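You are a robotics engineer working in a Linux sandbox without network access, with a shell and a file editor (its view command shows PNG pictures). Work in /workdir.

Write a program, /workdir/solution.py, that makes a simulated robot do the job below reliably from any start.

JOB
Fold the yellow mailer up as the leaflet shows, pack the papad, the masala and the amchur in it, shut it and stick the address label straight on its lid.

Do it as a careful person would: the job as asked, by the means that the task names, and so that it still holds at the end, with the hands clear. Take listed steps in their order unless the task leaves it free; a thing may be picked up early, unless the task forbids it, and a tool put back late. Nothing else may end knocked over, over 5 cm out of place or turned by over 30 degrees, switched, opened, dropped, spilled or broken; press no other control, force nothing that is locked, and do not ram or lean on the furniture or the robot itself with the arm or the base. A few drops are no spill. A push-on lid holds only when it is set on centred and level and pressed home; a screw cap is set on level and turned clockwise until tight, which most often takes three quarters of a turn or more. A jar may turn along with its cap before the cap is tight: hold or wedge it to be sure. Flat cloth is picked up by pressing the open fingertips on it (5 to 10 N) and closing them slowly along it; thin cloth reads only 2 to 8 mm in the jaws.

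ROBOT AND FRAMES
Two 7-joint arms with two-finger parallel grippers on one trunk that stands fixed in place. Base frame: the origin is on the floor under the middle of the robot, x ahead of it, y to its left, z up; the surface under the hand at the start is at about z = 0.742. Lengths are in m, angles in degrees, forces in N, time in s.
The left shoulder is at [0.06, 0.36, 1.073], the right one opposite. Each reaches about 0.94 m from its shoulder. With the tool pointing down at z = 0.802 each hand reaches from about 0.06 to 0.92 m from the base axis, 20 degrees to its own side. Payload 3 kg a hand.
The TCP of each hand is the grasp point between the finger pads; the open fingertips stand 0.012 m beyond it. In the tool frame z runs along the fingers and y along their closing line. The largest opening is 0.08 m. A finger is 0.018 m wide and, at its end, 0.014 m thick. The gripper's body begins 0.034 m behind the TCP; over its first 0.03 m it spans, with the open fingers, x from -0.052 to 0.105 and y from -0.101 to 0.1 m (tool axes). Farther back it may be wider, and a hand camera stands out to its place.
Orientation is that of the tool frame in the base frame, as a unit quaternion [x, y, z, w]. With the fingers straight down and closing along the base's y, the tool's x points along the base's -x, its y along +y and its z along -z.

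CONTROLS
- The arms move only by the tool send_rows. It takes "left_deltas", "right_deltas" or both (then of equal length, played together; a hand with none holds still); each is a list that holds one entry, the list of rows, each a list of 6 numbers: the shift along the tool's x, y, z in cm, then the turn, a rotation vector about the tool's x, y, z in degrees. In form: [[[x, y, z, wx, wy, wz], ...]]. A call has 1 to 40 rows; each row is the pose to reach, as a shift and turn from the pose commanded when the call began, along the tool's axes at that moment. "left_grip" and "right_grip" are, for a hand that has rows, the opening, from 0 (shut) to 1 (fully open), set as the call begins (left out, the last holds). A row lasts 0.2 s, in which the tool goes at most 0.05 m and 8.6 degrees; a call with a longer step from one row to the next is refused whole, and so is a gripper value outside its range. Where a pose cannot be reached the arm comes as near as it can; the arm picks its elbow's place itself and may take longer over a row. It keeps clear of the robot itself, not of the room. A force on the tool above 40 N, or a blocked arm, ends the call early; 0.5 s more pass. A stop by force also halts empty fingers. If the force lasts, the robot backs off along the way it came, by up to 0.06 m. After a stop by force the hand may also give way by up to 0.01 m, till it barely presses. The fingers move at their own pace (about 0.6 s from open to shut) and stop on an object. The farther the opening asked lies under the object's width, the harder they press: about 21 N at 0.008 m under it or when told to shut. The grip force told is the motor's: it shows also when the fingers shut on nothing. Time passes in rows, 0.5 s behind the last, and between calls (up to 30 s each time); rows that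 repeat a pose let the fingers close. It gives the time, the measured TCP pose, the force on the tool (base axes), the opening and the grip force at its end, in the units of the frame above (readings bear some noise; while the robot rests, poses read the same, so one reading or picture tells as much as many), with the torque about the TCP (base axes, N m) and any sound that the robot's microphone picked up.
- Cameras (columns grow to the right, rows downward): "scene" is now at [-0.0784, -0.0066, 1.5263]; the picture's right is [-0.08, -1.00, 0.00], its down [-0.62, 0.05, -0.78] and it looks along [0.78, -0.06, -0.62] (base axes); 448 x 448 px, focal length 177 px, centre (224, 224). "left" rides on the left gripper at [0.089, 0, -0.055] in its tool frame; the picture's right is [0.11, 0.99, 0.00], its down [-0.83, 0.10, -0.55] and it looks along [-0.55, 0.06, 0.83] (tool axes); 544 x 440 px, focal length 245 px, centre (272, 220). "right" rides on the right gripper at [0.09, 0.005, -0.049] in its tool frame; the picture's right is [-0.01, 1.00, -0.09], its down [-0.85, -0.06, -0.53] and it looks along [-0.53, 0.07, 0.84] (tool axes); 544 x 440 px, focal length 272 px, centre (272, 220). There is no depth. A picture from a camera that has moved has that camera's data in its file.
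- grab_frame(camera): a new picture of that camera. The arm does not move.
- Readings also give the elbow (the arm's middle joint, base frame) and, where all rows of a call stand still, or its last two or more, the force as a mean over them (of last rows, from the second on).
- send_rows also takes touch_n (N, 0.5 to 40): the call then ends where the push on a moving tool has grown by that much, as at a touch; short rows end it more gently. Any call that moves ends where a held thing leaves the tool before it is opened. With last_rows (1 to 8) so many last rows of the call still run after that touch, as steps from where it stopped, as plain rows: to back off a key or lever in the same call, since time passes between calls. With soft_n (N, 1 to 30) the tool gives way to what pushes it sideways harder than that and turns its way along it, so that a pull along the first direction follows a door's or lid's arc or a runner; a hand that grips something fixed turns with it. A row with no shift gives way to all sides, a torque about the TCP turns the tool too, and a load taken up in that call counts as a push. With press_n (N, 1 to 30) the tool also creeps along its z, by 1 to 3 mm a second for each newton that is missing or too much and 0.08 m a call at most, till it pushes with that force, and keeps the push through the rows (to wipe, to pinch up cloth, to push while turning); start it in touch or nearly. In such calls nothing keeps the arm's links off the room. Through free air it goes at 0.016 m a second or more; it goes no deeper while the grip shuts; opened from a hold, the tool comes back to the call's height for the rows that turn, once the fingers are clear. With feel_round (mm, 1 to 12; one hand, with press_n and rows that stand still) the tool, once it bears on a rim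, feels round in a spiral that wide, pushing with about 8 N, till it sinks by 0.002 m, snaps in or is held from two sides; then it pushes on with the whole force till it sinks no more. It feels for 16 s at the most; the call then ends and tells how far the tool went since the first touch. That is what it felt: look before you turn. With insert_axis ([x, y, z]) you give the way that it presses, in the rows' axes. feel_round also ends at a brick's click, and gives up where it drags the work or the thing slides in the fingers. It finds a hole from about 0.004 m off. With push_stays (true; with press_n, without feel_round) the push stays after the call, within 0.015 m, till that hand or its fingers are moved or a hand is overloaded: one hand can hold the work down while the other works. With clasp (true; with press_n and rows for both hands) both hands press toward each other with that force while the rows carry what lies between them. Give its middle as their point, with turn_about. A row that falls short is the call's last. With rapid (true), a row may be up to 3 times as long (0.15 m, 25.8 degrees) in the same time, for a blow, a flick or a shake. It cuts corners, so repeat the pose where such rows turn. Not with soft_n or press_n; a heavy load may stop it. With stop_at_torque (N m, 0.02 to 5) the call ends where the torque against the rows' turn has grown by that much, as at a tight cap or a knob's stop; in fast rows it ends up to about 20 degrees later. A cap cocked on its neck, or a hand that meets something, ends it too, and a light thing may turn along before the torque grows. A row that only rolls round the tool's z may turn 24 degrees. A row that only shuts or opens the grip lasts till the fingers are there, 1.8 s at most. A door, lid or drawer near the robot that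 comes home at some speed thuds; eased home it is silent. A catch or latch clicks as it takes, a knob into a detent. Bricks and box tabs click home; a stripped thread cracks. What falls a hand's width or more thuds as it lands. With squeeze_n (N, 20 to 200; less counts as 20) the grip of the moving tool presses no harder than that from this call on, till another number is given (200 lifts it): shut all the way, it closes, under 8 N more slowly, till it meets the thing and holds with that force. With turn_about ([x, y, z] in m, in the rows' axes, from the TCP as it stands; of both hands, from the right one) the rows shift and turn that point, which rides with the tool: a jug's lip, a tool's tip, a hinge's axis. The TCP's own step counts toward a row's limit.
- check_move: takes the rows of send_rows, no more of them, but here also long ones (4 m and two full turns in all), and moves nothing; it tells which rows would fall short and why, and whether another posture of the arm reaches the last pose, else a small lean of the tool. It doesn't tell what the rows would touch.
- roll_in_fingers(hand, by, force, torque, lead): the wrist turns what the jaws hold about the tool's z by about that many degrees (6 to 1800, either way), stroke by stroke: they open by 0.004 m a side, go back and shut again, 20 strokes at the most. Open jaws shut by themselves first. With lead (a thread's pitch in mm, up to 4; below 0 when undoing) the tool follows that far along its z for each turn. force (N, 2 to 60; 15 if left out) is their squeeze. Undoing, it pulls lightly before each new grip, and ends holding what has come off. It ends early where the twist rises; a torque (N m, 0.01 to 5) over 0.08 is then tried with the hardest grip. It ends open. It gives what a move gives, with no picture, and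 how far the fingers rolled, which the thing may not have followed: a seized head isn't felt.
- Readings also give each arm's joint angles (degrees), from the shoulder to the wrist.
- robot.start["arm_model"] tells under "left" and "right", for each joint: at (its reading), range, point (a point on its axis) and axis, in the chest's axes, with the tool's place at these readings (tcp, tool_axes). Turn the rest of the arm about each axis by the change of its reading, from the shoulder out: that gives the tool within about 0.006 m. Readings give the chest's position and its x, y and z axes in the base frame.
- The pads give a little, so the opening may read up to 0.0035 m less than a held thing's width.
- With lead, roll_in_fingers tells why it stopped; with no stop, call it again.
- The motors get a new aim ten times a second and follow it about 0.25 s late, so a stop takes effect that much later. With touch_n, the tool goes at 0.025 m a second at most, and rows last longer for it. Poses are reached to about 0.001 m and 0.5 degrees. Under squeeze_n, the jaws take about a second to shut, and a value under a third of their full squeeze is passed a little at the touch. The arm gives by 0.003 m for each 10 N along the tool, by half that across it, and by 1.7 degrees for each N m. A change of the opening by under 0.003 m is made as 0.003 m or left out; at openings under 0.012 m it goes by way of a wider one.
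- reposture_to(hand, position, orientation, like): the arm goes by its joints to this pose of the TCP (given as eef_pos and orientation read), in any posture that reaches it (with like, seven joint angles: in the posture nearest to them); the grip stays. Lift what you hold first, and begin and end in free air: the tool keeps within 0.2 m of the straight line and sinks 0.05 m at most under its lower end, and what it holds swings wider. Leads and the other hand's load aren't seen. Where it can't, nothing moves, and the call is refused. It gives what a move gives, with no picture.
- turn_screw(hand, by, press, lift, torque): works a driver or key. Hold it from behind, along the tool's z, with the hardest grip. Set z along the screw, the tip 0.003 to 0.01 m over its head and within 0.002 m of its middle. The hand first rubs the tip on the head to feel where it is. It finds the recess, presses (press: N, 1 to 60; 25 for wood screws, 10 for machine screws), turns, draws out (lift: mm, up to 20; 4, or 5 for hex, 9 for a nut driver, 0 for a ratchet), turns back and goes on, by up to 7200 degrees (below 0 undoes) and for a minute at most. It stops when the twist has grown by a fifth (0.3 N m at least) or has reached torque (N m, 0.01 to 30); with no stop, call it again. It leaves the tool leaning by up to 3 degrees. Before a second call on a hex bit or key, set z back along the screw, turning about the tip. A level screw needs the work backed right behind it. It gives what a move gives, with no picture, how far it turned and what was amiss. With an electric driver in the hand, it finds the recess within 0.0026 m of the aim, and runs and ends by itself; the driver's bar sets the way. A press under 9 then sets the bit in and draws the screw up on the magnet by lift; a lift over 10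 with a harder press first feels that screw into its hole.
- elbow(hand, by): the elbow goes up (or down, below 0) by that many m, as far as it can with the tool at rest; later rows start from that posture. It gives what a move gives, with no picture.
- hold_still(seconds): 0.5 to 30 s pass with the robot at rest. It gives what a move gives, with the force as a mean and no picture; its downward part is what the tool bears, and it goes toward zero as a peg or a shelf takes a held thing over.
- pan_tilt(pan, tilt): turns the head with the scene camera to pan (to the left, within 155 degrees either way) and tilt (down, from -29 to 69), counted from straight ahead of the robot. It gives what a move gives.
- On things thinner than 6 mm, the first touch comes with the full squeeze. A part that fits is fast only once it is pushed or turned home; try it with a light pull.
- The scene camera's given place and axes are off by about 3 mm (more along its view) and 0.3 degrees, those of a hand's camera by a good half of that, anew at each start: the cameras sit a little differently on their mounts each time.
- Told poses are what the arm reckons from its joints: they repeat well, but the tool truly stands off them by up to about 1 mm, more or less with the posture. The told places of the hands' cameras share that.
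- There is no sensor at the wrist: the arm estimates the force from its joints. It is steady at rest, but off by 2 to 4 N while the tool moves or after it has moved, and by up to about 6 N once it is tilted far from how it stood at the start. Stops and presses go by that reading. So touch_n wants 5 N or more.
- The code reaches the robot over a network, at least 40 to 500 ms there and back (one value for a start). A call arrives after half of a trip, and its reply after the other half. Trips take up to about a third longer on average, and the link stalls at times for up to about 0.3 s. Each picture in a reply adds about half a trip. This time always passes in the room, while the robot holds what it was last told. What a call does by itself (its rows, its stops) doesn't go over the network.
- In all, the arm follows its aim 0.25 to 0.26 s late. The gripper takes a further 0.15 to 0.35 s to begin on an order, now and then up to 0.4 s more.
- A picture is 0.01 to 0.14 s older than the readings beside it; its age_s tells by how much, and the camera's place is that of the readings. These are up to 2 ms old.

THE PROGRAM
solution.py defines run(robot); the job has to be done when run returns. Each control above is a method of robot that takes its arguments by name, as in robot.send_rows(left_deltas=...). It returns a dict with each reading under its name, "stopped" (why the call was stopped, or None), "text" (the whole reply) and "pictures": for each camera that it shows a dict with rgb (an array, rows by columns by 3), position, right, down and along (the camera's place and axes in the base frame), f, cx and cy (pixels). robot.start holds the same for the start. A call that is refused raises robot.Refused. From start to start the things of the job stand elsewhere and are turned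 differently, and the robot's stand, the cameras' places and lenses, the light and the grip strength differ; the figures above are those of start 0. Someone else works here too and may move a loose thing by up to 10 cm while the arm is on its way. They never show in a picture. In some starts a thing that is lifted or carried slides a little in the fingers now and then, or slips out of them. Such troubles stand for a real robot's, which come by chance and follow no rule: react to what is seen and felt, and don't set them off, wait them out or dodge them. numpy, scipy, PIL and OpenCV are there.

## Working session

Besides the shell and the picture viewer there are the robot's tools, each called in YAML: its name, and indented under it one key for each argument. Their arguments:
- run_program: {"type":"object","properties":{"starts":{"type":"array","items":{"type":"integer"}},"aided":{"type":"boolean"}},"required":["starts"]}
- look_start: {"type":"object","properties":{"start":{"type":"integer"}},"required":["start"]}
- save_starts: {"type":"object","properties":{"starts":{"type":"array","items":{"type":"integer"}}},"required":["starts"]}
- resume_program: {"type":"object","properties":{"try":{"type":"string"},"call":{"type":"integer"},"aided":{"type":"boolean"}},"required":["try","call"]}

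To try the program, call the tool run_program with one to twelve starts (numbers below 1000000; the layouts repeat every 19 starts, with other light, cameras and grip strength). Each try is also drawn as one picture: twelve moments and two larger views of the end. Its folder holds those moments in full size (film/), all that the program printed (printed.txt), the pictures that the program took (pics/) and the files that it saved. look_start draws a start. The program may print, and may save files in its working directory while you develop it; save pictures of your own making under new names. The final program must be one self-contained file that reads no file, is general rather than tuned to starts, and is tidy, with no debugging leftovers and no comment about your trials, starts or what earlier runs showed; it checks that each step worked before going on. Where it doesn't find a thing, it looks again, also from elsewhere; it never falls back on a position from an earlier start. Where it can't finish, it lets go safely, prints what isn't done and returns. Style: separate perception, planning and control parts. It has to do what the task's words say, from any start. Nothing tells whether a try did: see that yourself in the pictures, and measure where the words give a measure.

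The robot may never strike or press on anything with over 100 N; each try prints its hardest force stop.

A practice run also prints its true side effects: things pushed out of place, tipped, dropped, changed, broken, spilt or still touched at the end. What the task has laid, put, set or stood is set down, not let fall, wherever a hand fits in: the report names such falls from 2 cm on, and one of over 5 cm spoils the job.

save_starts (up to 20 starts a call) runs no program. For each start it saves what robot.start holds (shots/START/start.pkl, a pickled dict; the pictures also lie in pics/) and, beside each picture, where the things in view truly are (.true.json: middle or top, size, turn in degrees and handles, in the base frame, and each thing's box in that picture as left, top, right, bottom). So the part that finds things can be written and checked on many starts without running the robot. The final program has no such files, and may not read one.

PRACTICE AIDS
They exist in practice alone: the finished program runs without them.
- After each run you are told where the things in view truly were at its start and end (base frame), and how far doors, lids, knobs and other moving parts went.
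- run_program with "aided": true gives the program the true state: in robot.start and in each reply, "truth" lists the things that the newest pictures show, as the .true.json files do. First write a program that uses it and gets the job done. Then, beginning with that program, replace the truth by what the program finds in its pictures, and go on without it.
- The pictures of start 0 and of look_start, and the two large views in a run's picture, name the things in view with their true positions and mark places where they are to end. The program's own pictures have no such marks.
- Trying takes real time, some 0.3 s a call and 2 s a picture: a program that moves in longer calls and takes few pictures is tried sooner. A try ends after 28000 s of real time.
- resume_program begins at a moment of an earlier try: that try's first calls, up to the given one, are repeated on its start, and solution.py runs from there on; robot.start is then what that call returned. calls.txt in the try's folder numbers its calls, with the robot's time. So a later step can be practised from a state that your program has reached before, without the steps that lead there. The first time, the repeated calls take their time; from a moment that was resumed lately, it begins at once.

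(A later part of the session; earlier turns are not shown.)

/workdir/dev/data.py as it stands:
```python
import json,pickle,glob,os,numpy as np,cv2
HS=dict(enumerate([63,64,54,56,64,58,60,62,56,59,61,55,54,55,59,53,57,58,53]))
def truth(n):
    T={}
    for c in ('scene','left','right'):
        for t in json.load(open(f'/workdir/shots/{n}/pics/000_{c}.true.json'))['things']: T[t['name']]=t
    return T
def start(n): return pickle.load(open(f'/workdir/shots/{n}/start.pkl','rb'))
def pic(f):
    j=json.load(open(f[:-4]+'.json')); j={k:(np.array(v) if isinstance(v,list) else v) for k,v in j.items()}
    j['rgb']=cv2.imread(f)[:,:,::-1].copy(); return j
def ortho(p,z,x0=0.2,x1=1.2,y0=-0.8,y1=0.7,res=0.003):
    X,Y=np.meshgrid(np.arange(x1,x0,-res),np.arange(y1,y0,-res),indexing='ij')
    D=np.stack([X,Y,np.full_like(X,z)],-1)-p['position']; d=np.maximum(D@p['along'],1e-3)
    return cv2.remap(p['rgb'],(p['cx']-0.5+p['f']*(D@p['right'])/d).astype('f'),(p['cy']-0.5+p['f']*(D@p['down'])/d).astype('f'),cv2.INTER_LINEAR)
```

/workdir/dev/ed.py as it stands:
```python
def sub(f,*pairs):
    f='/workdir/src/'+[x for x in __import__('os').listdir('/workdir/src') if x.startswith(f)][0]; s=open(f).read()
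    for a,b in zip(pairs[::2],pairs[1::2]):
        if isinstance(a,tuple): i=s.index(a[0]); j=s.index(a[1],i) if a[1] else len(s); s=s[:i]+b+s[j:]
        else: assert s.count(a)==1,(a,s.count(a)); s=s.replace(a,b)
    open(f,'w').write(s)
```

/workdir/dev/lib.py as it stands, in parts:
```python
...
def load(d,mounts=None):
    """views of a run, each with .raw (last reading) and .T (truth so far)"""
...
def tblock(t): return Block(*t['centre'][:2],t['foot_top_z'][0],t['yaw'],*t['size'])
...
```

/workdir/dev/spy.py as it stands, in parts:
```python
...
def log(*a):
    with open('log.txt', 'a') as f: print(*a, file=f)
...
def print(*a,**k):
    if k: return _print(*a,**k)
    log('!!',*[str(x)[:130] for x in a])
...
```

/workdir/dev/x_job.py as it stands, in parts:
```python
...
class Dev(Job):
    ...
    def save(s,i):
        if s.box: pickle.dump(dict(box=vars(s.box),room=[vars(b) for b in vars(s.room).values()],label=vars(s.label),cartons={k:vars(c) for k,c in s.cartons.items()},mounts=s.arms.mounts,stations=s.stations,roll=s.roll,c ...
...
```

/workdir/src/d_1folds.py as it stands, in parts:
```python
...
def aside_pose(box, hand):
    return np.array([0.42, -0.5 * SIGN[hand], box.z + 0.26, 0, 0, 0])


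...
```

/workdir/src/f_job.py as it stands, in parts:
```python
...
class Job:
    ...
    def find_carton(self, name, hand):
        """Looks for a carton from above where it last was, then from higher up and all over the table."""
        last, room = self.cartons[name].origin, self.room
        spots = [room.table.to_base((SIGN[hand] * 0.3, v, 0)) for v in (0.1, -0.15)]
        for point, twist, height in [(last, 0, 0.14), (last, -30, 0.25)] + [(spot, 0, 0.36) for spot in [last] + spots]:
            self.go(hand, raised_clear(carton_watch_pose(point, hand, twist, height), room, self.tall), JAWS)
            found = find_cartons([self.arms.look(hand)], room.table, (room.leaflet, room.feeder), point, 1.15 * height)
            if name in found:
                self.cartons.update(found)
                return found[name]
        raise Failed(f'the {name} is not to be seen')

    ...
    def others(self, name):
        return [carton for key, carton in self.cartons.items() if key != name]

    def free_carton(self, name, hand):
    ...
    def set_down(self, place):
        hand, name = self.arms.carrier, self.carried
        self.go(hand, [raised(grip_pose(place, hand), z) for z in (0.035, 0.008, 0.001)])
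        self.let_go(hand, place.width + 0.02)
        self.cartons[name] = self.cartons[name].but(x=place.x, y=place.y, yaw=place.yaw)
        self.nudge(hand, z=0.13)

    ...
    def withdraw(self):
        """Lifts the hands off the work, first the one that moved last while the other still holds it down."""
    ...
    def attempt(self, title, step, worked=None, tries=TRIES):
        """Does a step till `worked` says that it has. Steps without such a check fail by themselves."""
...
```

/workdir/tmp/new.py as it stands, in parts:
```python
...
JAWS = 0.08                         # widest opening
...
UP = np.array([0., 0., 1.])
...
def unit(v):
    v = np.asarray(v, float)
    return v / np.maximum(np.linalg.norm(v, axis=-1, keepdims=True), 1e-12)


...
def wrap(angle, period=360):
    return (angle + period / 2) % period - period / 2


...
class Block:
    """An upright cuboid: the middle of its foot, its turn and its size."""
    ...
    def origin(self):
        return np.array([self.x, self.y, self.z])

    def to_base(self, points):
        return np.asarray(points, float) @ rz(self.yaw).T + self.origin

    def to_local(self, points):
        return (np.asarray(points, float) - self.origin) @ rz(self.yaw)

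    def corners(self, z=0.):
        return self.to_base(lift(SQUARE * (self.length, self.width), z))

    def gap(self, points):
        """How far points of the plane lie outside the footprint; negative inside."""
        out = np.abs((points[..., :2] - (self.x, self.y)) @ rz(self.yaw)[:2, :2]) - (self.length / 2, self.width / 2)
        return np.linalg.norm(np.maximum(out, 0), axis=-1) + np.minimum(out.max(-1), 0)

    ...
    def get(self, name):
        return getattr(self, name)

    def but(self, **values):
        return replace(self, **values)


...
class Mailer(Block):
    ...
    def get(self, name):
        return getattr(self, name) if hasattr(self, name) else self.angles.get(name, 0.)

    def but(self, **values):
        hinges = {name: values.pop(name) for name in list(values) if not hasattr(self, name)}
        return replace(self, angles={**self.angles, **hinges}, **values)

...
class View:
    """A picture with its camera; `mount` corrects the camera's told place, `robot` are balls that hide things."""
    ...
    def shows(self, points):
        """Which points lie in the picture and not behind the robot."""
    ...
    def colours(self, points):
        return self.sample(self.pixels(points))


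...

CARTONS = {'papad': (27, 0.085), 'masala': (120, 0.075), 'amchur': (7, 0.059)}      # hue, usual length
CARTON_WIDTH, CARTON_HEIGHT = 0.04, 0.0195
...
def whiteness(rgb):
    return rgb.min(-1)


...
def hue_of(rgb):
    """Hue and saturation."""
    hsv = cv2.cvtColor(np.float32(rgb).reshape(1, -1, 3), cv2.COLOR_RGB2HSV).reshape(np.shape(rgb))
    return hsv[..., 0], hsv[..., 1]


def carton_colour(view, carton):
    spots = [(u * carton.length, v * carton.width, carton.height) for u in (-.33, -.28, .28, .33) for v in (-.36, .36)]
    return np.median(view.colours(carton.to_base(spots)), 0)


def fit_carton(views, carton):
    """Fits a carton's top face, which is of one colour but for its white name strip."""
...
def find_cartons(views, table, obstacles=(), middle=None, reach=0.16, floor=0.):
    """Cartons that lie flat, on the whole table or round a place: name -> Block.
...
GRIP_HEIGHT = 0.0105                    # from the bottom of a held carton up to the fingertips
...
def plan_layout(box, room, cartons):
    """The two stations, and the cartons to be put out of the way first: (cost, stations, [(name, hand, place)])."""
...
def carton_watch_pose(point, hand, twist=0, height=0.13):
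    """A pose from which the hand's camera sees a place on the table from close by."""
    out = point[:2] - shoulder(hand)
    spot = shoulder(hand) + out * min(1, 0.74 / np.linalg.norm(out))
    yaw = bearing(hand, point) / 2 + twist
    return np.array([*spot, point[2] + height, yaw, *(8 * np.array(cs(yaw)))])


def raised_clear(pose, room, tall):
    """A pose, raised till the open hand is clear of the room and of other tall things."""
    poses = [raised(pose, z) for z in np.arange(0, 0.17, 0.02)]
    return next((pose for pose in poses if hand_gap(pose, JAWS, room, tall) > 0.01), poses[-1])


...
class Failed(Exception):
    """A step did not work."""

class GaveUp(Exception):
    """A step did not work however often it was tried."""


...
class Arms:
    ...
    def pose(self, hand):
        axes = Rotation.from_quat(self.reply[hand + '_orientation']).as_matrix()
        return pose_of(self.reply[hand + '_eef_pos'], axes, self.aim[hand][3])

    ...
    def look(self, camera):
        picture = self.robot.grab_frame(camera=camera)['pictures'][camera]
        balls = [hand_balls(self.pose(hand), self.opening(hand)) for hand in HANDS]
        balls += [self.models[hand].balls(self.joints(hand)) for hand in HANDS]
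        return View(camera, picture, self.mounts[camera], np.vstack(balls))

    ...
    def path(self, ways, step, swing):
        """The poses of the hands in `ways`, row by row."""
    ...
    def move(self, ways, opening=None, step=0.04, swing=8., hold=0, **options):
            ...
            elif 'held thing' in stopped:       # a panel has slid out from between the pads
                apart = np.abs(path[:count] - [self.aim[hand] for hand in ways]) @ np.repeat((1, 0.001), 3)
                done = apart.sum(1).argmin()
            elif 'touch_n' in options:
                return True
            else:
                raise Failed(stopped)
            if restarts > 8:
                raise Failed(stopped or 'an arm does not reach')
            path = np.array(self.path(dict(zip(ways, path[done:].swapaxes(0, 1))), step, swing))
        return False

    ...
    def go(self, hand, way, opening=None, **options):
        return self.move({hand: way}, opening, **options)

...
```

View /workdir/tmp/b.png

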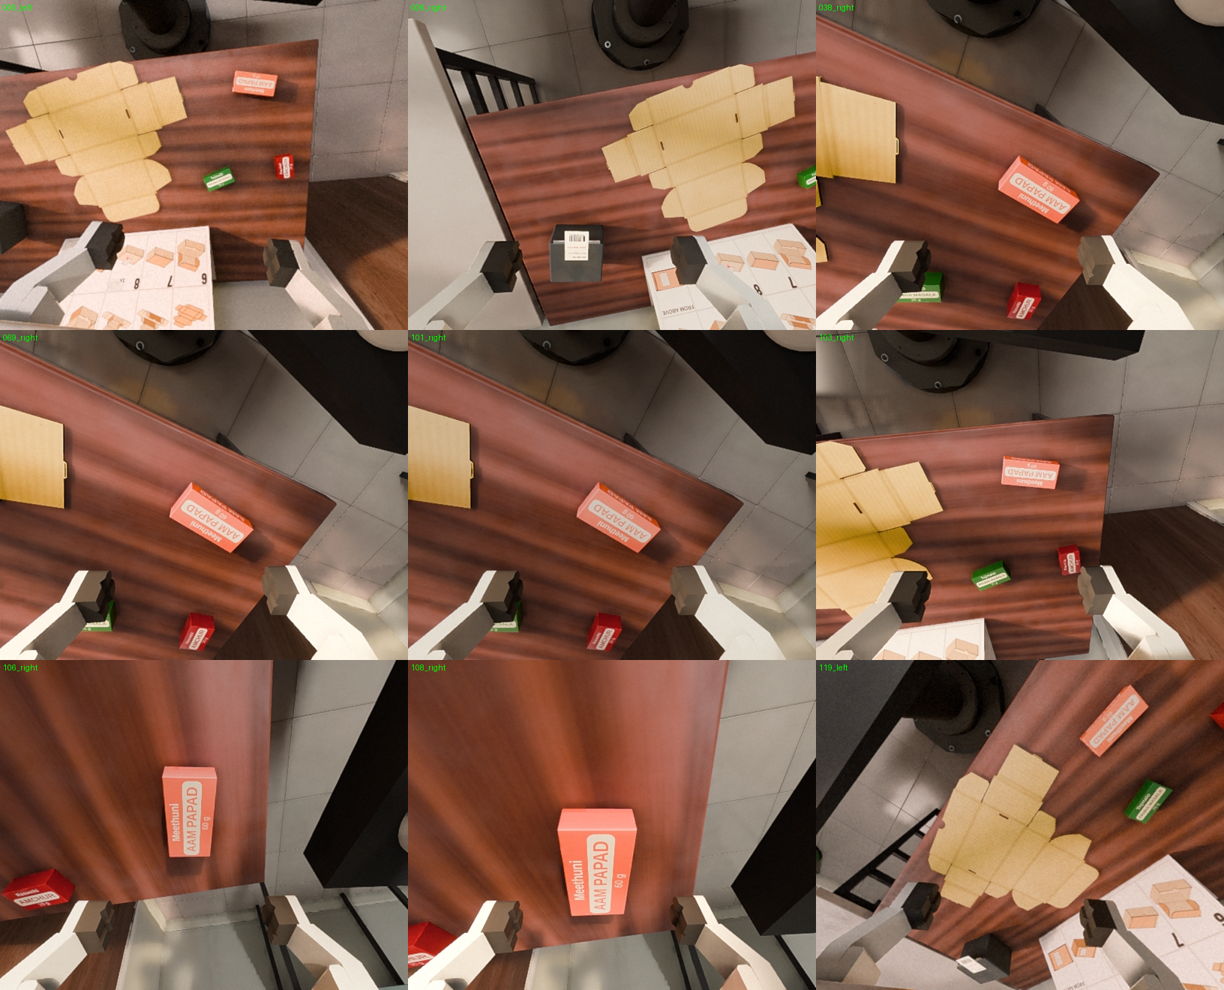

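```bash
cd /workdir && cat > tmp/t1.py <<'EOF'
exec(open('/workdir/dev/lib.py').read())
def V(d,n):
    c=n.split('_')[1]; return View(c,pic(f'/workdir/runs/{d}/pics/{n}.png'),np.zeros(6),np.array([[5,5,5,0.001]]))
tb=Block(0.6,0.05,0.733,-80,1.3,0.9,0)
for n in ('005_left','038_right','069_right','101_right','103_right','106_right','108_right'):
    v=V('105_start158',n); p=np.array([.339,.372,.733]); tr=Block(*p,-91,.085,.04,.0195)
    f=find_cartons([v],tb,(),p,0.16)
    c,q=fit_carton([v],tr)
    print(n,{k:np.round([c.x,c.y,c.yaw,c.length,c.width],3).tolist() for k,c in f.items()},carton_colour(v,tr).round(),np.round(hue_of(carton_colour(v,tr)),2),round(q,2),round(c.length,4))
tb=Block(0.6,0.0,0.732,-80,1.3,0.9,0)
for n in ('518_left','520_left','522_left','524_left'):
    v=V('105_start162',n); p=np.array([.678,.156,.732])
    for fl in (0,.0195):
        f=find_cartons([v],tb,(),p,0.16,fl)
        print(n,fl,{k:np.round([c.x,c.y,c.yaw,c.length,c.width,fit_carton([v],c)[1]],3).tolist() for k,c in f.items()})
EOF
python3 tmp/t1.py; python3 - <<'EOF'
import json,glob,numpy as np
S={}
for f in glob.glob('/workdir/shots/*/pics/*scene.true.json'):
    t=json.load(open(f)); t=t if isinstance(t,list) else t.get('things',t)
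    for o in t:
        if isinstance(o,dict) and o.get('name') in('papad','masala','amchur'): S.setdefault(o['name'],[]).append(o['size'])
for k,v in S.items(): v=np.array(v); print(k,len(v),v.min(0),v.mean(0).round(4),v.max(0))
EOF
```

```text
005_left {'papad': [0.344, 0.372, 88.827, 0.088, 0.041]} [242. 141. 112.] [13.58  0.54] 0.98 0.0877
038_right {'papad': [0.342, 0.37, 88.834, 0.084, 0.04]} [243. 131. 103.] [11.79  0.58] 0.83 0.0842
069_right {'amchur': [0.342, 0.381, 88.903, 0.063, 0.04]} [248. 148. 124.] [11.69  0.5 ] 0.91 0.0892
101_right {'papad': [0.342, 0.369, 88.807, 0.089, 0.04]} [221. 132. 110.] [11.62  0.5 ] 0.91 0.0891
103_right {'papad': [0.342, 0.369, 88.81, 0.086, 0.041]} [247. 155. 133.] [11.71  0.46] 0.83 0.0862
106_right {'papad': [0.341, 0.369, 88.699, 0.093, 0.04]} [230. 122.  94.] [12.02  0.59] 0.85 0.0854
108_right {'papad': [0.341, 0.371, 88.698, 0.085, 0.039]} [253. 134. 104.] [12.02  0.59] 0.93 0.0846
518_left 0 {'masala': [0.583, 0.164, 77.287, 0.073, 0.039, 0.773], 'papad': [0.682, 0.161, 124.684, 0.08, 0.045, 0.753]}
518_left 0.0195 {'papad': [0.678, 0.156, 124.447, 0.086, 0.041, 0.898], 'masala': [0.585, 0.165, 77.322, 0.066, 0.035, 0.771]}
520_left 0 {'papad': [0.682, 0.152, 124.496, 0.092, 0.044, 0.901], 'masala': [0.583, 0.165, 77.101, 0.072, 0.039, 0.783]}
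520_left 0.0195 {'papad': [0.678, 0.156, 124.499, 0.086, 0.041, 0.901], 'masala': [0.586, 0.168, 77.118, 0.068, 0.037, 0.775]}
522_left 0 {'masala': [0.583, 0.165, 77.232, 0.074, 0.039, 0.821], 'papad': [0.677, 0.158, 124.397, 0.082, 0.047, 0.639]}
522_left 0.0195 {'papad': [0.676, 0.16, 124.593, 0.093, 0.041, 0.784], 'masala': [0.587, 0.17, 77.132, 0.075, 0.033, 0.647]}
524_left 0 {}
524_left 0.0195 {'papad': [0.677, 0.158, 124.693, 0.086, 0.04, 0.802]}
papad 119 [0.078 0.037 0.017] [0.0851 0.0401 0.0179] [0.092 0.043 0.019]
masala 119 [0.069 0.037 0.019] [0.0744 0.0397 0.02  ] [0.081 0.043 0.021]
amchur 119 [0.055 0.037 0.019] [0.0583 0.039  0.0203] [0.063 0.042 0.021]
```

```bash
cd /workdir && cat dev/data.py | head -30; ls tmp/*.py | tr '\n' ' '; ls -d runs/*/raw.jsonl | sed 's/runs.//; s/_start.*//' | sort | uniq -c | tail -45 | awk '{printf "%s:%s ",$2,$1}'; nproc
```

```text
import json,pickle,glob,os,numpy as np,cv2
HS=dict(enumerate([63,64,54,56,64,58,60,62,56,59,61,55,54,55,59,53,57,58,53]))
def truth(n):
    T={}
    for c in ('scene','left','right'):
        for t in json.load(open(f'/workdir/shots/{n}/pics/000_{c}.true.json'))['things']: T[t['name']]=t
    return T
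def start(n): return pickle.load(open(f'/workdir/shots/{n}/start.pkl','rb'))
def pic(f):
    j=json.load(open(f[:-4]+'.json')); j={k:(np.array(v) if isinstance(v,list) else v) for k,v in j.items()}
    j['rgb']=cv2.imread(f)[:,:,::-1].copy(); return j
def ortho(p,z,x0=0.2,x1=1.2,y0=-0.8,y1=0.7,res=0.003):
    X,Y=np.meshgrid(np.arange(x1,x0,-res),np.arange(y1,y0,-res),indexing='ij')
    D=np.stack([X,Y,np.full_like(X,z)],-1)-p['position']; d=np.maximum(D@p['along'],1e-3)
    return cv2.remap(p['rgb'],(p['cx']-0.5+p['f']*(D@p['right'])/d).astype('f'),(p['cy']-0.5+p['f']*(D@p['down'])/d).astype('f'),cv2.INTER_LINEAR)
tmp/ab.py tmp/ab2.py tmp/ab3.py tmp/bk.py tmp/c131.py tmp/car1.py tmp/car2.py tmp/cl.py tmp/col1.py tmp/col2.py tmp/col3.py tmp/col4.py tmp/down.py tmp/dr5.py tmp/drift.py tmp/e.py tmp/edge.py tmp/fl2.py tmp/fl3.py tmp/fp.py tmp/fp2.py tmp/fr1.py tmp/g.py tmp/hs.py tmp/k.py tmp/lab1.py tmp/lay.py tmp/lid.py tmp/lk2.py tmp/locks.py tmp/mem.py tmp/new.py tmp/opt_ear.py tmp/opt_ear2.py tmp/opt_ear3.py tmp/pq.py tmp/r80.py tmp/r80b.py tmp/rec_x.py tmp/rp1.py tmp/s1087.py tmp/scan.py tmp/side.py tmp/sing.py tmp/solution_079.py tmp/solution_090.py tmp/solution_096.py tmp/solution_098.py tmp/solution_105.py tmp/st.py tmp/st2.py tmp/sv.py tmp/sw.py tmp/t.py tmp/t1.py tmp/t2.py tmp/t3.py tmp/t4.py tmp/t5.py tmp/t6.py tmp/tab1.py tmp/tab2.py tmp/tk.py tmp/u.py tmp/unused.py tmp/w131.py tmp/w3.py tmp/wclear.py tmp/wclear2.py tmp/x1.py tmp/x2.py tmp/x3.py 048:1 049:1 050:1 051:1 052:1 053:1 054:1 055:1 056:1 057:1 058:1 059:1 060:1 061:1 062:9 063:9 064:4 065:1 066:3 067:4 068:5 069:1 070:6 071:8 072:12 073:12 074:12 075:1 076:1 077:5 078:4 080:6 081:6 082:10 088:10 089:1 091:2 092:12 093:7 094:2 095:10 099:5 102:5 103:6 104:6 2
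```

```bash
cd /workdir && cat tmp/col4.py; echo ----; cat tmp/car2.py; echo ----; cat tmp/col1.py
```

```text
import sys; sys.path.insert(0,'tmp')
from col1 import *
k=int(sys.argv[1]); N=L=0; H={c:[] for c in CARTONS}
rooms={}
for f in glob.glob('runs/0[678]*_start*/state1.pkl'):
    try: rooms[int(f.split('start')[1].split('/')[0])%19]=Room(*[Block(**b) for b in pickle.load(open(f,'rb'))['room']])
    except Exception: pass
for n in NS[k::2]:
    s=start(n); room=rooms[n%19]; T=truth(n)
    balls=np.vstack([hand_balls(pose_of(np.array(s[h+'_eef_pos']),Rotation.from_quat(s[h+'_orientation']).as_matrix(),0),0.08) for h in HANDS])
    for cam in HANDS:
        v=View(cam,pic(f'shots/{n}/pics/000_{cam}.png'),None,balls); here={t['name'] for t in json.load(open(f'shots/{n}/pics/000_{cam}.true.json'))['things']}
        for c in CARTONS:
            if c not in here: continue
            t=tblock(T[c])
            if not v.shows(t.corners(0.02)).all() or unit(v.eye-t.origin)[2]<0.6: continue
            N+=1; hs=hue_of(carton_colour(v,t)); H[c].append((wrap(hs[0]),hs[1]))
            f=find_cartons([v],room.table,(room.leaflet,room.feeder),t.origin,0.16)
            if c not in f or np.linalg.norm(f[c].origin-t.origin)>0.007 or abs(wrap(2*(f[c].yaw-t.yaw)))>10: print(n,cam,c,{a:(b.origin-t.origin).round(3)[:2] for a,b in f.items()},np.round(hs,2))
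        if 'address label' in here:
            t=T['address label']; t=Block(*t['centre'],t['yaw'],*LABEL_SIZE)
            if v.shows(feeder_under(t).corners(0.075)).all() and v.shows(t.corners()).all() and unit(v.eye-t.origin)[2]>0.6:
                L+=1; l,q=find_label([v],room.table)
                if q<0.7 or np.linalg.norm(l.origin-t.origin)>0.007 or abs(wrap(l.yaw-t.yaw))>4: print(n,cam,'label',round(q,2),(l.origin-t.origin).round(3),round(wrap(l.yaw-t.yaw)))
print(N,L,{c:(np.min(h,0).round(2),np.max(h,0).round(2)) for c,h in H.items()})
----
exec(open('/workdir/dev/lib.py').read())
import inspect
src=open('src/c_room.py').read(); src=src[src.index('def find_cartons'):].replace("matches.append((score, name, carton))","carton.info=f'{name[0]} s{score:.2f} fit{fit:.2f} ridge{strength*50:.0f} hue{wrap(hue):.0f} sat{saturation:.2f} L{carton.length*1000:.0f}'; carton.score=score; print(carton.origin.round(3),carton.info); matches.append((score, name, carton))"); src=src.replace("        for name, (usual","        print(guess.origin.round(3),round(strength*50),hue,saturation)\n        for name, (usual"); exec(src)
k=int(sys.argv[1]); F={int(f.split('start')[1].split('/')[0]):f for f in sorted(glob.glob('runs/07[2-9]_start*/state1.pkl')+glob.glob('runs/08*_start*/state1.pkl'))}
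for n,f in [(1087,F[1087])]:
    S=pickle.load(open(f,'rb')); d=os.path.dirname(f); R=[json.loads(l) for _,l in zip(range(8),open(d+'/raw.jsonl'))]; last=[r for r in R[:5] if 'left_eef_pos' in r][-1]
    balls=np.vstack([hand_balls(pose_of(np.array(last[h+'_eef_pos']),Rotation.from_quat(last[h+'_orientation']).as_matrix(),0),0.08) for h in HANDS])
    V=[View(c,pic(glob.glob(d+f'/pics/00[3-9]_{c}.png')[0]),S['mounts'][c],balls) for c in HANDS]; room=Room(*[Block(**b) for b in S['room']])
    C=find_cartons(V,room.table,(room.leaflet,room.feeder)); T=truth(n%19)
    if len(C)<3 or min(c.score for c in C.values())<0.55 or any(np.linalg.norm(c.origin[:2]-T[k]['centre'][:2])>0.006 for k,c in C.items() if k in T): print(n,[c.info for c in C.values()])
----
import sys; sys.path.insert(0,'dev')
from lib import *
def tm(n):
    m=truth(n)['yellow mailer']; return Mailer(*m['centre'][:2],m['foot_top_z'][0],m['yaw'],*m['size'][:2],HS[n%19]/1000)
NS=sorted(int(d) for d in os.listdir('shots'))
if __name__=='__main__':
  ims=[];rows=[]
  for n in NS:
    try: b=tm(n)
    except KeyError: print(n,'no mailer in truth'); continue
    v=View('scene',pic(f'shots/{n}/pics/000_scene.png'))
    c=Contour(b,v,0.01)
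    ci,co=(v.colours((c.points+k*c.beyond)[None])[0] for k in (-2.5,2.5))
    i,o=np.median(ci,0),np.median(co,0)
    t=lambda c:card_tone(c)+0.3*c[...,1]
    con=np.median((t(ci)-t(co))/(0.05*(t(ci)+t(co))))
    rows.append((con,n,i,o))
    g=b.origin+lift(plane_grid((-.22,-.4),(.26,.45),0.005)[::-1,::-1],0)
    im=v.colours(g)[...,::-1].clip(0,255).astype('u1').copy(); cv2.putText(im,str(n),(2,12),0,0.4,(255,255,255),1); ims.append((con,im))
  for r in sorted(rows,key=lambda r:r[0])[:14]: print(f'{r[0]:.1f}',r[1],r[2].round(),r[3].round())
  print(np.percentile([r[0] for r in rows],[0,5,10,25,50,75,100]).round(1))
  sheet([i for _,i in sorted(ims,key=lambda p:p[0])][:63],9)
```

```bash
cd /workdir && cat > tmp/col5.py <<'EOF'
exec(open('/workdir/dev/lib.py').read())
D={}
for d in sorted(glob.glob('runs/0[7-9]*_start*')+glob.glob('runs/1*_start*')):
    f=glob.glob(d+'/pics/005_left.png')
    if f: D[int(d.split('start')[1])]=f[0]
items=[(n,f) for n,f in D.items()]+[(int(n),f'shots/{n}/pics/000_left.png') for n in os.listdir('shots')]
R={'papad':[],'amchur':[]}
for n,f in items:
    try: T=truth(n)
    except Exception: T=truth(n%19)
    v=View('left',pic(f),None,np.array([[5,5,5,0.001]]))
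    for c in R:
        if c not in T: continue
        t=tblock(T[c])
        if not v.shows(t.corners(0.02)).all() or unit(v.eye-t.origin)[2]<0.6: continue
        t2,q=fit_carton([v],t)
        if q<0.65: continue
        col=carton_colour(v,t2); h,s=hue_of(col)
        w=v.colours(t2.to_base(np.linspace((-.02,-.005,0),(.02,.005,0))+UP*t2.height)); w=w[whiteness(w).argmax()]
        R[c].append((wrap(h),s,col[1]/col[0],col[1]/w[1],(col[1]/w[1])/(col[0]/w[0]),n))
np.set_printoptions(suppress=True,precision=2,linewidth=160)
for c,r in R.items():
    r=np.array(r); print(c,len(r)); print(np.percentile(r[:,:5],[0,1,5,25,50,75,95,99,100],axis=0).T)
r=np.array(R['papad']); print(r[r[:,0].argsort()[:6]]); r=np.array(R['amchur']); print(r[r[:,0].argsort()[-6:]])
EOF
python3 tmp/col5.py
```

```text
papad 243
[[12.49 14.01 15.82 21.5  24.67 27.24 31.47 33.47 37.98]
 [ 0.33  0.45  0.55  0.72  0.82  0.9   0.97  0.99  1.  ]
 [ 0.38  0.4   0.42  0.48  0.52  0.57  0.67  0.7   0.75]
 [ 0.44  0.45  0.48  0.52  0.56  0.6   0.69  0.74  0.76]
 [ 0.48  0.49  0.51  0.55  0.59  0.63  0.7   0.75  0.77]]
amchur 238
[[-5.04 -3.05 -0.94  4.1   7.24 10.83 16.19 18.4  18.94]
 [ 0.52  0.56  0.68  0.81  0.89  0.96  0.99  1.    1.  ]
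 [ 0.02  0.07  0.1   0.18  0.23  0.3   0.42  0.47  0.52]
 [ 0.02  0.06  0.08  0.16  0.2   0.26  0.38  0.5   0.58]
 [ 0.02  0.08  0.12  0.21  0.25  0.34  0.45  0.56  0.62]]
[[  12.49    0.55    0.56    0.64    0.65  160.  ]
 [  12.93    0.62    0.51    0.62    0.61   67.  ]
 [  13.86    0.67    0.49    0.53    0.57   85.  ]
 [  14.2     0.81    0.38    0.46    0.51 1006.  ]
 [  14.38    0.65    0.51    0.57    0.56   65.  ]
 [  14.57    0.56    0.58    0.69    0.67  158.  ]]
[[  17.39    0.81    0.42    0.42    0.45 1081.  ]
 [  17.85    0.83    0.42    0.35    0.45   15.  ]
 [  18.13    0.83    0.42    0.37    0.44 1058.  ]
 [  18.56    0.83    0.43    0.37    0.46 1058.  ]
 [  18.91    0.97    0.33    0.28    0.35   80.  ]
 [  18.94    0.95    0.35    0.26    0.37   30.  ]]
```

```bash
cd /workdir && cat > tmp/col6.py <<'EOF'
exec(open('/workdir/dev/lib.py').read())
k=int(sys.argv[1]); D={}
for d in sorted(glob.glob('runs/0[7-9]*_start*')+glob.glob('runs/1*_start*')):
    if glob.glob(d+'/pics/005_left.png'): D[int(d.split('start')[1])]=d
R=[]
for n,d in sorted(D.items())[k::2]:
    T=truth(n%19)
    fs=sorted([f for f in glob.glob(d+'/pics/*t.png')],key=lambda f:int(os.path.basename(f).split('_')[0]))[:22]
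    cnt={'papad':0,'amchur':0}
    for f in fs[::-1]:
        if min(cnt.values())>=4: break
        v=View(f[:-4].split('_')[-1],pic(f),None,np.array([[5,5,5,0.001]]))
        for c in cnt:
            if c not in T or cnt[c]>=4: continue
            t=tblock(T[c])
            if not v.shows(t.corners(0.02)).all() or unit(v.eye-t.origin)[2]<0.65: continue
            t2,q=fit_carton([v],t)
            if q<0.65: continue
            cnt[c]+=1
            g=t2.but(x=t2.x+np.random.randn()*.001,y=t2.y+np.random.randn()*.001,length=.06,width=.04,height=CARTON_HEIGHT,yaw=round(t2.yaw,-1))
            if c=='papad': g=g.but(**dict(zip('xy',g.to_base((np.random.uniform(-.004,.004),0,0)))))
            col=carton_colour(v,g); h,s=hue_of(col); sc=[]
            for name in cnt:
                L=CARTONS[name][1]; b,fit=fit_carton([v],g.but(length=L)); sc.append(fit-0.2*((b.length-L)/.015)**2)
            R.append((c=='papad',wrap(h),s,col[1]/col[0],*sc,n,np.linalg.norm(v.eye-t.origin)))
np.save(f'tmp/col6_{k}.npy',np.array(R,float))
EOF
(OMP_NUM_THREADS=1 timeout 550 python3 tmp/col6.py 0 & OMP_NUM_THREADS=1 timeout 550 python3 tmp/col6.py 1; wait); cat > tmp/col7.py <<'EOF'
import numpy as np
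np.set_printoptions(suppress=True,precision=2,linewidth=160)
R=np.vstack([np.load(f'/workdir/tmp/col6_{k}.npy') for k in (0,1)]); P=R[:,0]>0; h,s,g,sp,sa=R[:,1:6].T; print(P.sum(),(~P).sum())
def show(t,m): print(t,'papad',np.sort(m[P])[:6],(m[P]<0.1).sum(),'amchur',np.sort(-m[~P])[:6],(-m[~P]<0.1).sum())
show('none',sp-sa)
for hp in (27,25,24,22): show(hp,sp-sa-0.3*((h-hp)/20)**2+0.3*((h-7)/20)**2)
for w in (0.5,1): show(f'g{w}',sp-sa+w*(g-0.4))
EOF
python3 tmp/col7.py
```

```text
544 533
none papad [-0.06 -0.03  0.    0.    0.03  0.03] 28 amchur [0.1  0.11 0.11 0.12 0.14 0.14] 0
27 papad [-0.11 -0.07 -0.02  0.01  0.03  0.05] 11 amchur [0.1  0.13 0.16 0.17 0.19 0.19] 0
25 papad [-0.06 -0.04  0.02  0.05  0.07  0.08] 7 amchur [0.09 0.11 0.14 0.15 0.16 0.17] 1
24 papad [-0.04 -0.03  0.04  0.07  0.09  0.1 ] 6 amchur [0.08 0.11 0.13 0.14 0.15 0.16] 1
22 papad [-0.01 -0.01  0.07  0.1   0.12  0.13] 4 amchur [0.07 0.1  0.11 0.14 0.14 0.14] 2
g0.5 papad [-0.    0.    0.04  0.06  0.07  0.08] 10 amchur [0.17 0.18 0.18 0.19 0.2  0.21] 0
g1 papad [0.01 0.06 0.06 0.09 0.09 0.11] 5 amchur [0.09 0.1  0.13 0.14 0.14 0.16] 2
```

```bash
cd /workdir && cat dev/mk.sh dev/x_job.py dev/ed.py
```

```text
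#!/bin/bash
# mk.sh TRUTH FIRST LAST FROM
cd /workdir; (cat src/[a-f]_*.py dev/spy.py; echo "TRUTH,FIRST,LAST,FROM=${1:-0},${2:-0},${3:-99},'$4'"; cat dev/x_job.py $X) > solution.py; python3 -m py_compile solution.py
ANGLE={'front wall':'front','back wall':'back','lid':'lid','tuck flap':'flap'}
for h_ in HANDS: ANGLE.update({f'{h_} {a}':f'{h_}_{b}' for a,b in (('outer wall','outer'),('wall top','rim'),('inner wall','inner'),('front ear','front_ear'),('back ear','back_ear'),('lid wing','wing'))})
def short(k): return ''.join(w[0] for w in k.split('_')) if '_' in k else k[:2]
_fm=follow_mailer
def follow_mailer(*a):
    global Q
    b,Q=_fm(*a); return b,Q
_fh=find_held_label
def find_held_label(*a):
    b,q=_fh(*a); log(f'  held label {b.x*1000:.1f} {b.y*1000:.1f} {b.yaw:.1f} q{q:.2f}'); return b,q
class Dev(Job):
    def labelled(s):
        r=super().labelled(); l,q=fit_label(s.views[:2],label_place(s.box)); log('  label',(s.box.to_local(l.origin)*1000).round(1),f'{wrap(l.yaw-s.box.yaw):.1f} q{q:.2f}',r); return r
    def track(s,**e):
        prior=s.box; n=s.robot.n
        try: super().track(**e)
        finally:
            with open('tracks.pkl','ab') as f: pickle.dump((n,s.robot.n,vars(prior),e,vars(s.box),{k:v.copy() for k,v in s.arms.mounts.items()}),f)
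        T=s.robot.T; b=s.box
        if 'yellow mailer' in T:
            m=T['yellow mailer']; t=b.but(x=m['centre'][0],y=m['centre'][1],yaw=m['yaw'],**{ANGLE[k]:T[k]['now'] for k in ANGLE if k in T and T[k]['n']>n})
            d=(b.to_local(t.origin)*1000)[:2]
            log(f'[{s.robot.n}]',sys._getframe(1).f_code.co_name,f'{d[0]:.1f},{d[1]:.1f},{wrap(t.yaw-b.yaw):.1f} q{Q:.2f}',*(['tilt',m['tilt']] if m['tilt'] else []),*[f'{short(k)}={t.get(k):.0f}/{b.get(k):.0f}' for k in t.angles if k in e or abs(t.get(k)-b.get(k))>4])
            if TRUTH: s.box=t
        else:
            d=(prior.to_local(b.origin)*1000)[:2]
            log(f'[{s.robot.n}]',sys._getframe(1).f_code.co_name,f'moved {d[0]:.1f},{d[1]:.1f},{wrap(b.yaw-prior.yaw):.1f} q{Q:.2f}',*[f'{short(k)}={b.get(k):.0f}' for k in b.angles if k in e or abs(prior.get(k)-b.get(k))>4])
        return s.box
    def feel_edge(s,*a):
        r=super().feel_edge(*a); log(f'  edge {r*1000:.1f}'); return r
    def feel_table(s,*a):
        r=super().feel_table(*a); log(f'  table {r*1000:.1f}'); return r
    def save(s,i):
        if s.box: pickle.dump(dict(box=vars(s.box),room=[vars(b) for b in vars(s.room).values()],label=vars(s.label),cartons={k:vars(c) for k,c in s.cartons.items()},mounts=s.arms.mounts,stations=s.stations,roll=s.roll,carrier=s.arms.carrier),open(f'state{i}.pkl','wb'))
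    def restore(s,f):
        d=pickle.load(open(f,'rb')); s.box=Mailer(**d['box']); s.room=Room(*[Block(**b) for b in d['room']]); s.label=Block(**d['label']); s.cartons={k:Block(**c) for k,c in d['cartons'].items()}; s.stations=d['stations'] if 'stations' in d else np.array([d['station']]*2) if d['station'] is not None else None; s.roll=d.get('roll'); s.arms.carrier=d.get('carrier')
        for k in d['mounts']: s.arms.mounts[k][:]=d['mounts'][k]
def last_box(run,call):
    f=open(f'/workdir/runs/{run}/tracks.pkl','rb'); b=None
    try:
        while 1:
            t=pickle.load(f)
            if t[1]<=call: b=t[4]
    except EOFError: return Mailer(**b)
def run(robot):
    import traceback
    robot=Spy(robot); job=Dev(robot)
    if FIRST: job.restore(f'/workdir/runs/{FROM}/state{FIRST}.pkl')
    try:
        if 'custom' in globals(): return custom(job)
        for i,a in list(enumerate(job.steps()))[FIRST:LAST]:
            job.save(i); log(f'== {i} @{robot.n} t={job.arms.reply["time"]:.0f}',getattr(a[1],'func',a[1]).__name__); job.attempt(*a)
        job.save(i+1); log(f'== {i+1} @{robot.n} t={job.arms.reply["time"]:.0f} END')
    except (Failed,GaveUp) as e: log('FAILED',e)
    except Exception: log(traceback.format_exc())
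def sub(f,*pairs):
    f='/workdir/src/'+[x for x in __import__('os').listdir('/workdir/src') if x.startswith(f)][0]; s=open(f).read()
    for a,b in zip(pairs[::2],pairs[1::2]):
        if isinstance(a,tuple): i=s.index(a[0]); j=s.index(a[1],i) if a[1] else len(s); s=s[:i]+b+s[j:]
        else: assert s.count(a)==1,(a,s.count(a)); s=s.replace(a,b)
    open(f,'w').write(s)
```

```bash
cd /workdir && python3 - <<'EOF'
exec(open('dev/ed.py').read())
sub('c_',"'papad': (27, 0.085)","'papad': (23, 0.085)")
sub('e_','''class GaveUp(Exception):''','''class TooFar(Failed):
    """An arm has come only near to its pose."""


class GaveUp(Exception):''',
"                raise Failed(stopped or 'an arm does not reach')","                raise Failed(stopped) if stopped else TooFar('an arm does not reach')")
sub('f_',"""            self.go(hand, raised_clear(carton_watch_pose(point, hand, twist, height), room, self.tall), JAWS)
            found = find_cartons([self.arms.look(hand)], room.table, (room.leaflet, room.feeder), point, 1.15 * height)
            if name in found:
                self.cartons.update(found)
                return found[name]
""","""            with contextlib.suppress(TooFar):
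                self.go(hand, raised_clear(carton_watch_pose(point, hand, twist, height), room, self.tall), JAWS)
            search = partial(find_cartons, [self.arms.look(hand)], room.table, (room.leaflet, room.feeder), point, 1.15 * height)
            found = search()
            if name in found:
                self.cartons.update(found)
                if any(other.gap(found[name].origin) < 0.003 for other in self.others(name)):       # it lies on that one
                    self.cartons[name] = search(floor=CARTON_HEIGHT).get(name, found[name])
                return self.cartons[name]
""",
"""        return [carton for key, carton in self.cartons.items() if key != name]
""","""        \"\"\"The cartons that the fingers may meet beside this one.\"\"\"
        level = self.cartons[name].z + GRIP_HEIGHT
        return [carton for key, carton in self.cartons.items() if key != name and carton.z + carton.height > level]
""",
"but(x=place.x, y=place.y, yaw=place.yaw)","but(x=place.x, y=place.y, z=place.z, yaw=place.yaw)")
EOF
cat > dev/x_stack.py <<'EOF'

def custom(job):
    job.attempt('find',job.survey)
    _,job.stations,_m=plan_layout(job.box,job.room,job.cartons)
    rng=np.random.default_rng(int(job.robot.start['left_eef_pos'][0]*1e5))
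    def tr(n):
        t=job.robot.T.get(n); return n+' '+str(np.round(t['centre'],3))+f" yaw{t['yaw']} tilt{t['tilt']}" if t else ''
    for top,low,off in (('papad','amchur',0.008),('amchur','masala',0.013),('masala','papad',0.026),('papad','masala',0.034)):
        hand='left'; log('== stack',top,'on',low,off,'@',job.robot.n)
        try:
            job.go('right',aside_pose(job.box,'right')); under=job.find_carton(low,hand); home=job.find_carton(top,hand)
            side=np.sign(under.to_local(home.origin)[1]); p=under.to_base((rng.uniform(-.015,.015),side*off,0))
            place=home.but(x=p[0],y=p[1],z=under.z+0.0195+0.012,yaw=under.yaw+rng.uniform(-90,90))
            job.attempt('stack',partial(job.park,top,hand,place)); job.cartons[top]=job.cartons[top].but(z=under.z)
            job.withdraw(); job.arms.look('left'); log('  ',tr(top),'|',tr(low))
            job.attempt('unstack',partial(job.park,top,hand,home),tries=4); job.arms.look('left'); log('  OK @',job.robot.n,tr(top),'home',home.origin.round(3),round(home.yaw),'|',tr(low))
        except (Failed,GaveUp) as e: log('FAILED',e,tr(top),'|',tr(low)); return
EOF
X=dev/x_stack.py dev/mk.sh 0 0 99; python3 - <<'EOF'
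import sys; sys.path.insert(0,'/workdir/dev')
from data import *
for n in range(19):
    T=truth(n); print(n,[round(float(np.hypot(T[k]['centre'][0]-.06,T[k]['centre'][1]-.36)),2) if k in T else None for k in ('papad','masala','amchur')],end='; ')
EOF
```

```text
0 [0.61, 0.55, 0.91]; 1 [0.5, 0.53, 0.65]; 2 [0.72, 0.46, 0.39]; 3 [0.4, 0.59, 0.55]; 4 [0.52, 0.62, 0.42]; 5 [0.47, 0.56, 0.73]; 6 [0.28, 0.51, 0.47]; 7 [0.78, 0.47, 0.6]; 8 [0.59, 0.59, 0.49]; 9 [0.52, 0.59, 0.83]; 10 [0.61, 0.51, 0.64]; 11 [0.71, 0.8, 0.85]; 12 [0.43, 0.55, 0.42]; 13 [0.74, 0.65, 0.67]; 14 [0.48, 0.63, 0.39]; 15 [0.41, 0.6, 0.64]; 16 [0.55, 0.67, 0.52]; 17 [0.69, 0.67, 0.59]; 18 [0.66, 0.57, 0.56]; 
```

```bash
cd /workdir && tail -5 solution.py | cut -c1-120 && grep -n "TooFar" solution.py
```

```text
            place=home.but(x=p[0],y=p[1],z=under.z+0.0195+0.012,yaw=under.yaw+rng.uniform(-90,90))
            job.attempt('stack',partial(job.park,top,hand,place)); job.cartons[top]=job.cartons[top].but(z=under.z)
            job.withdraw(); job.arms.look('left'); log('  ',tr(top),'|',tr(low))
            job.attempt('unstack',partial(job.park,top,hand,home),tries=4); job.arms.look('left'); log('  OK @',job.robo
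        except (Failed,GaveUp) as e: log('FAILED',e,tr(top),'|',tr(low)); return
1443:class TooFar(Failed):
1562:                raise Failed(stopped) if stopped else TooFar('an arm does not reach')
1824:            with contextlib.suppress(TooFar):
```

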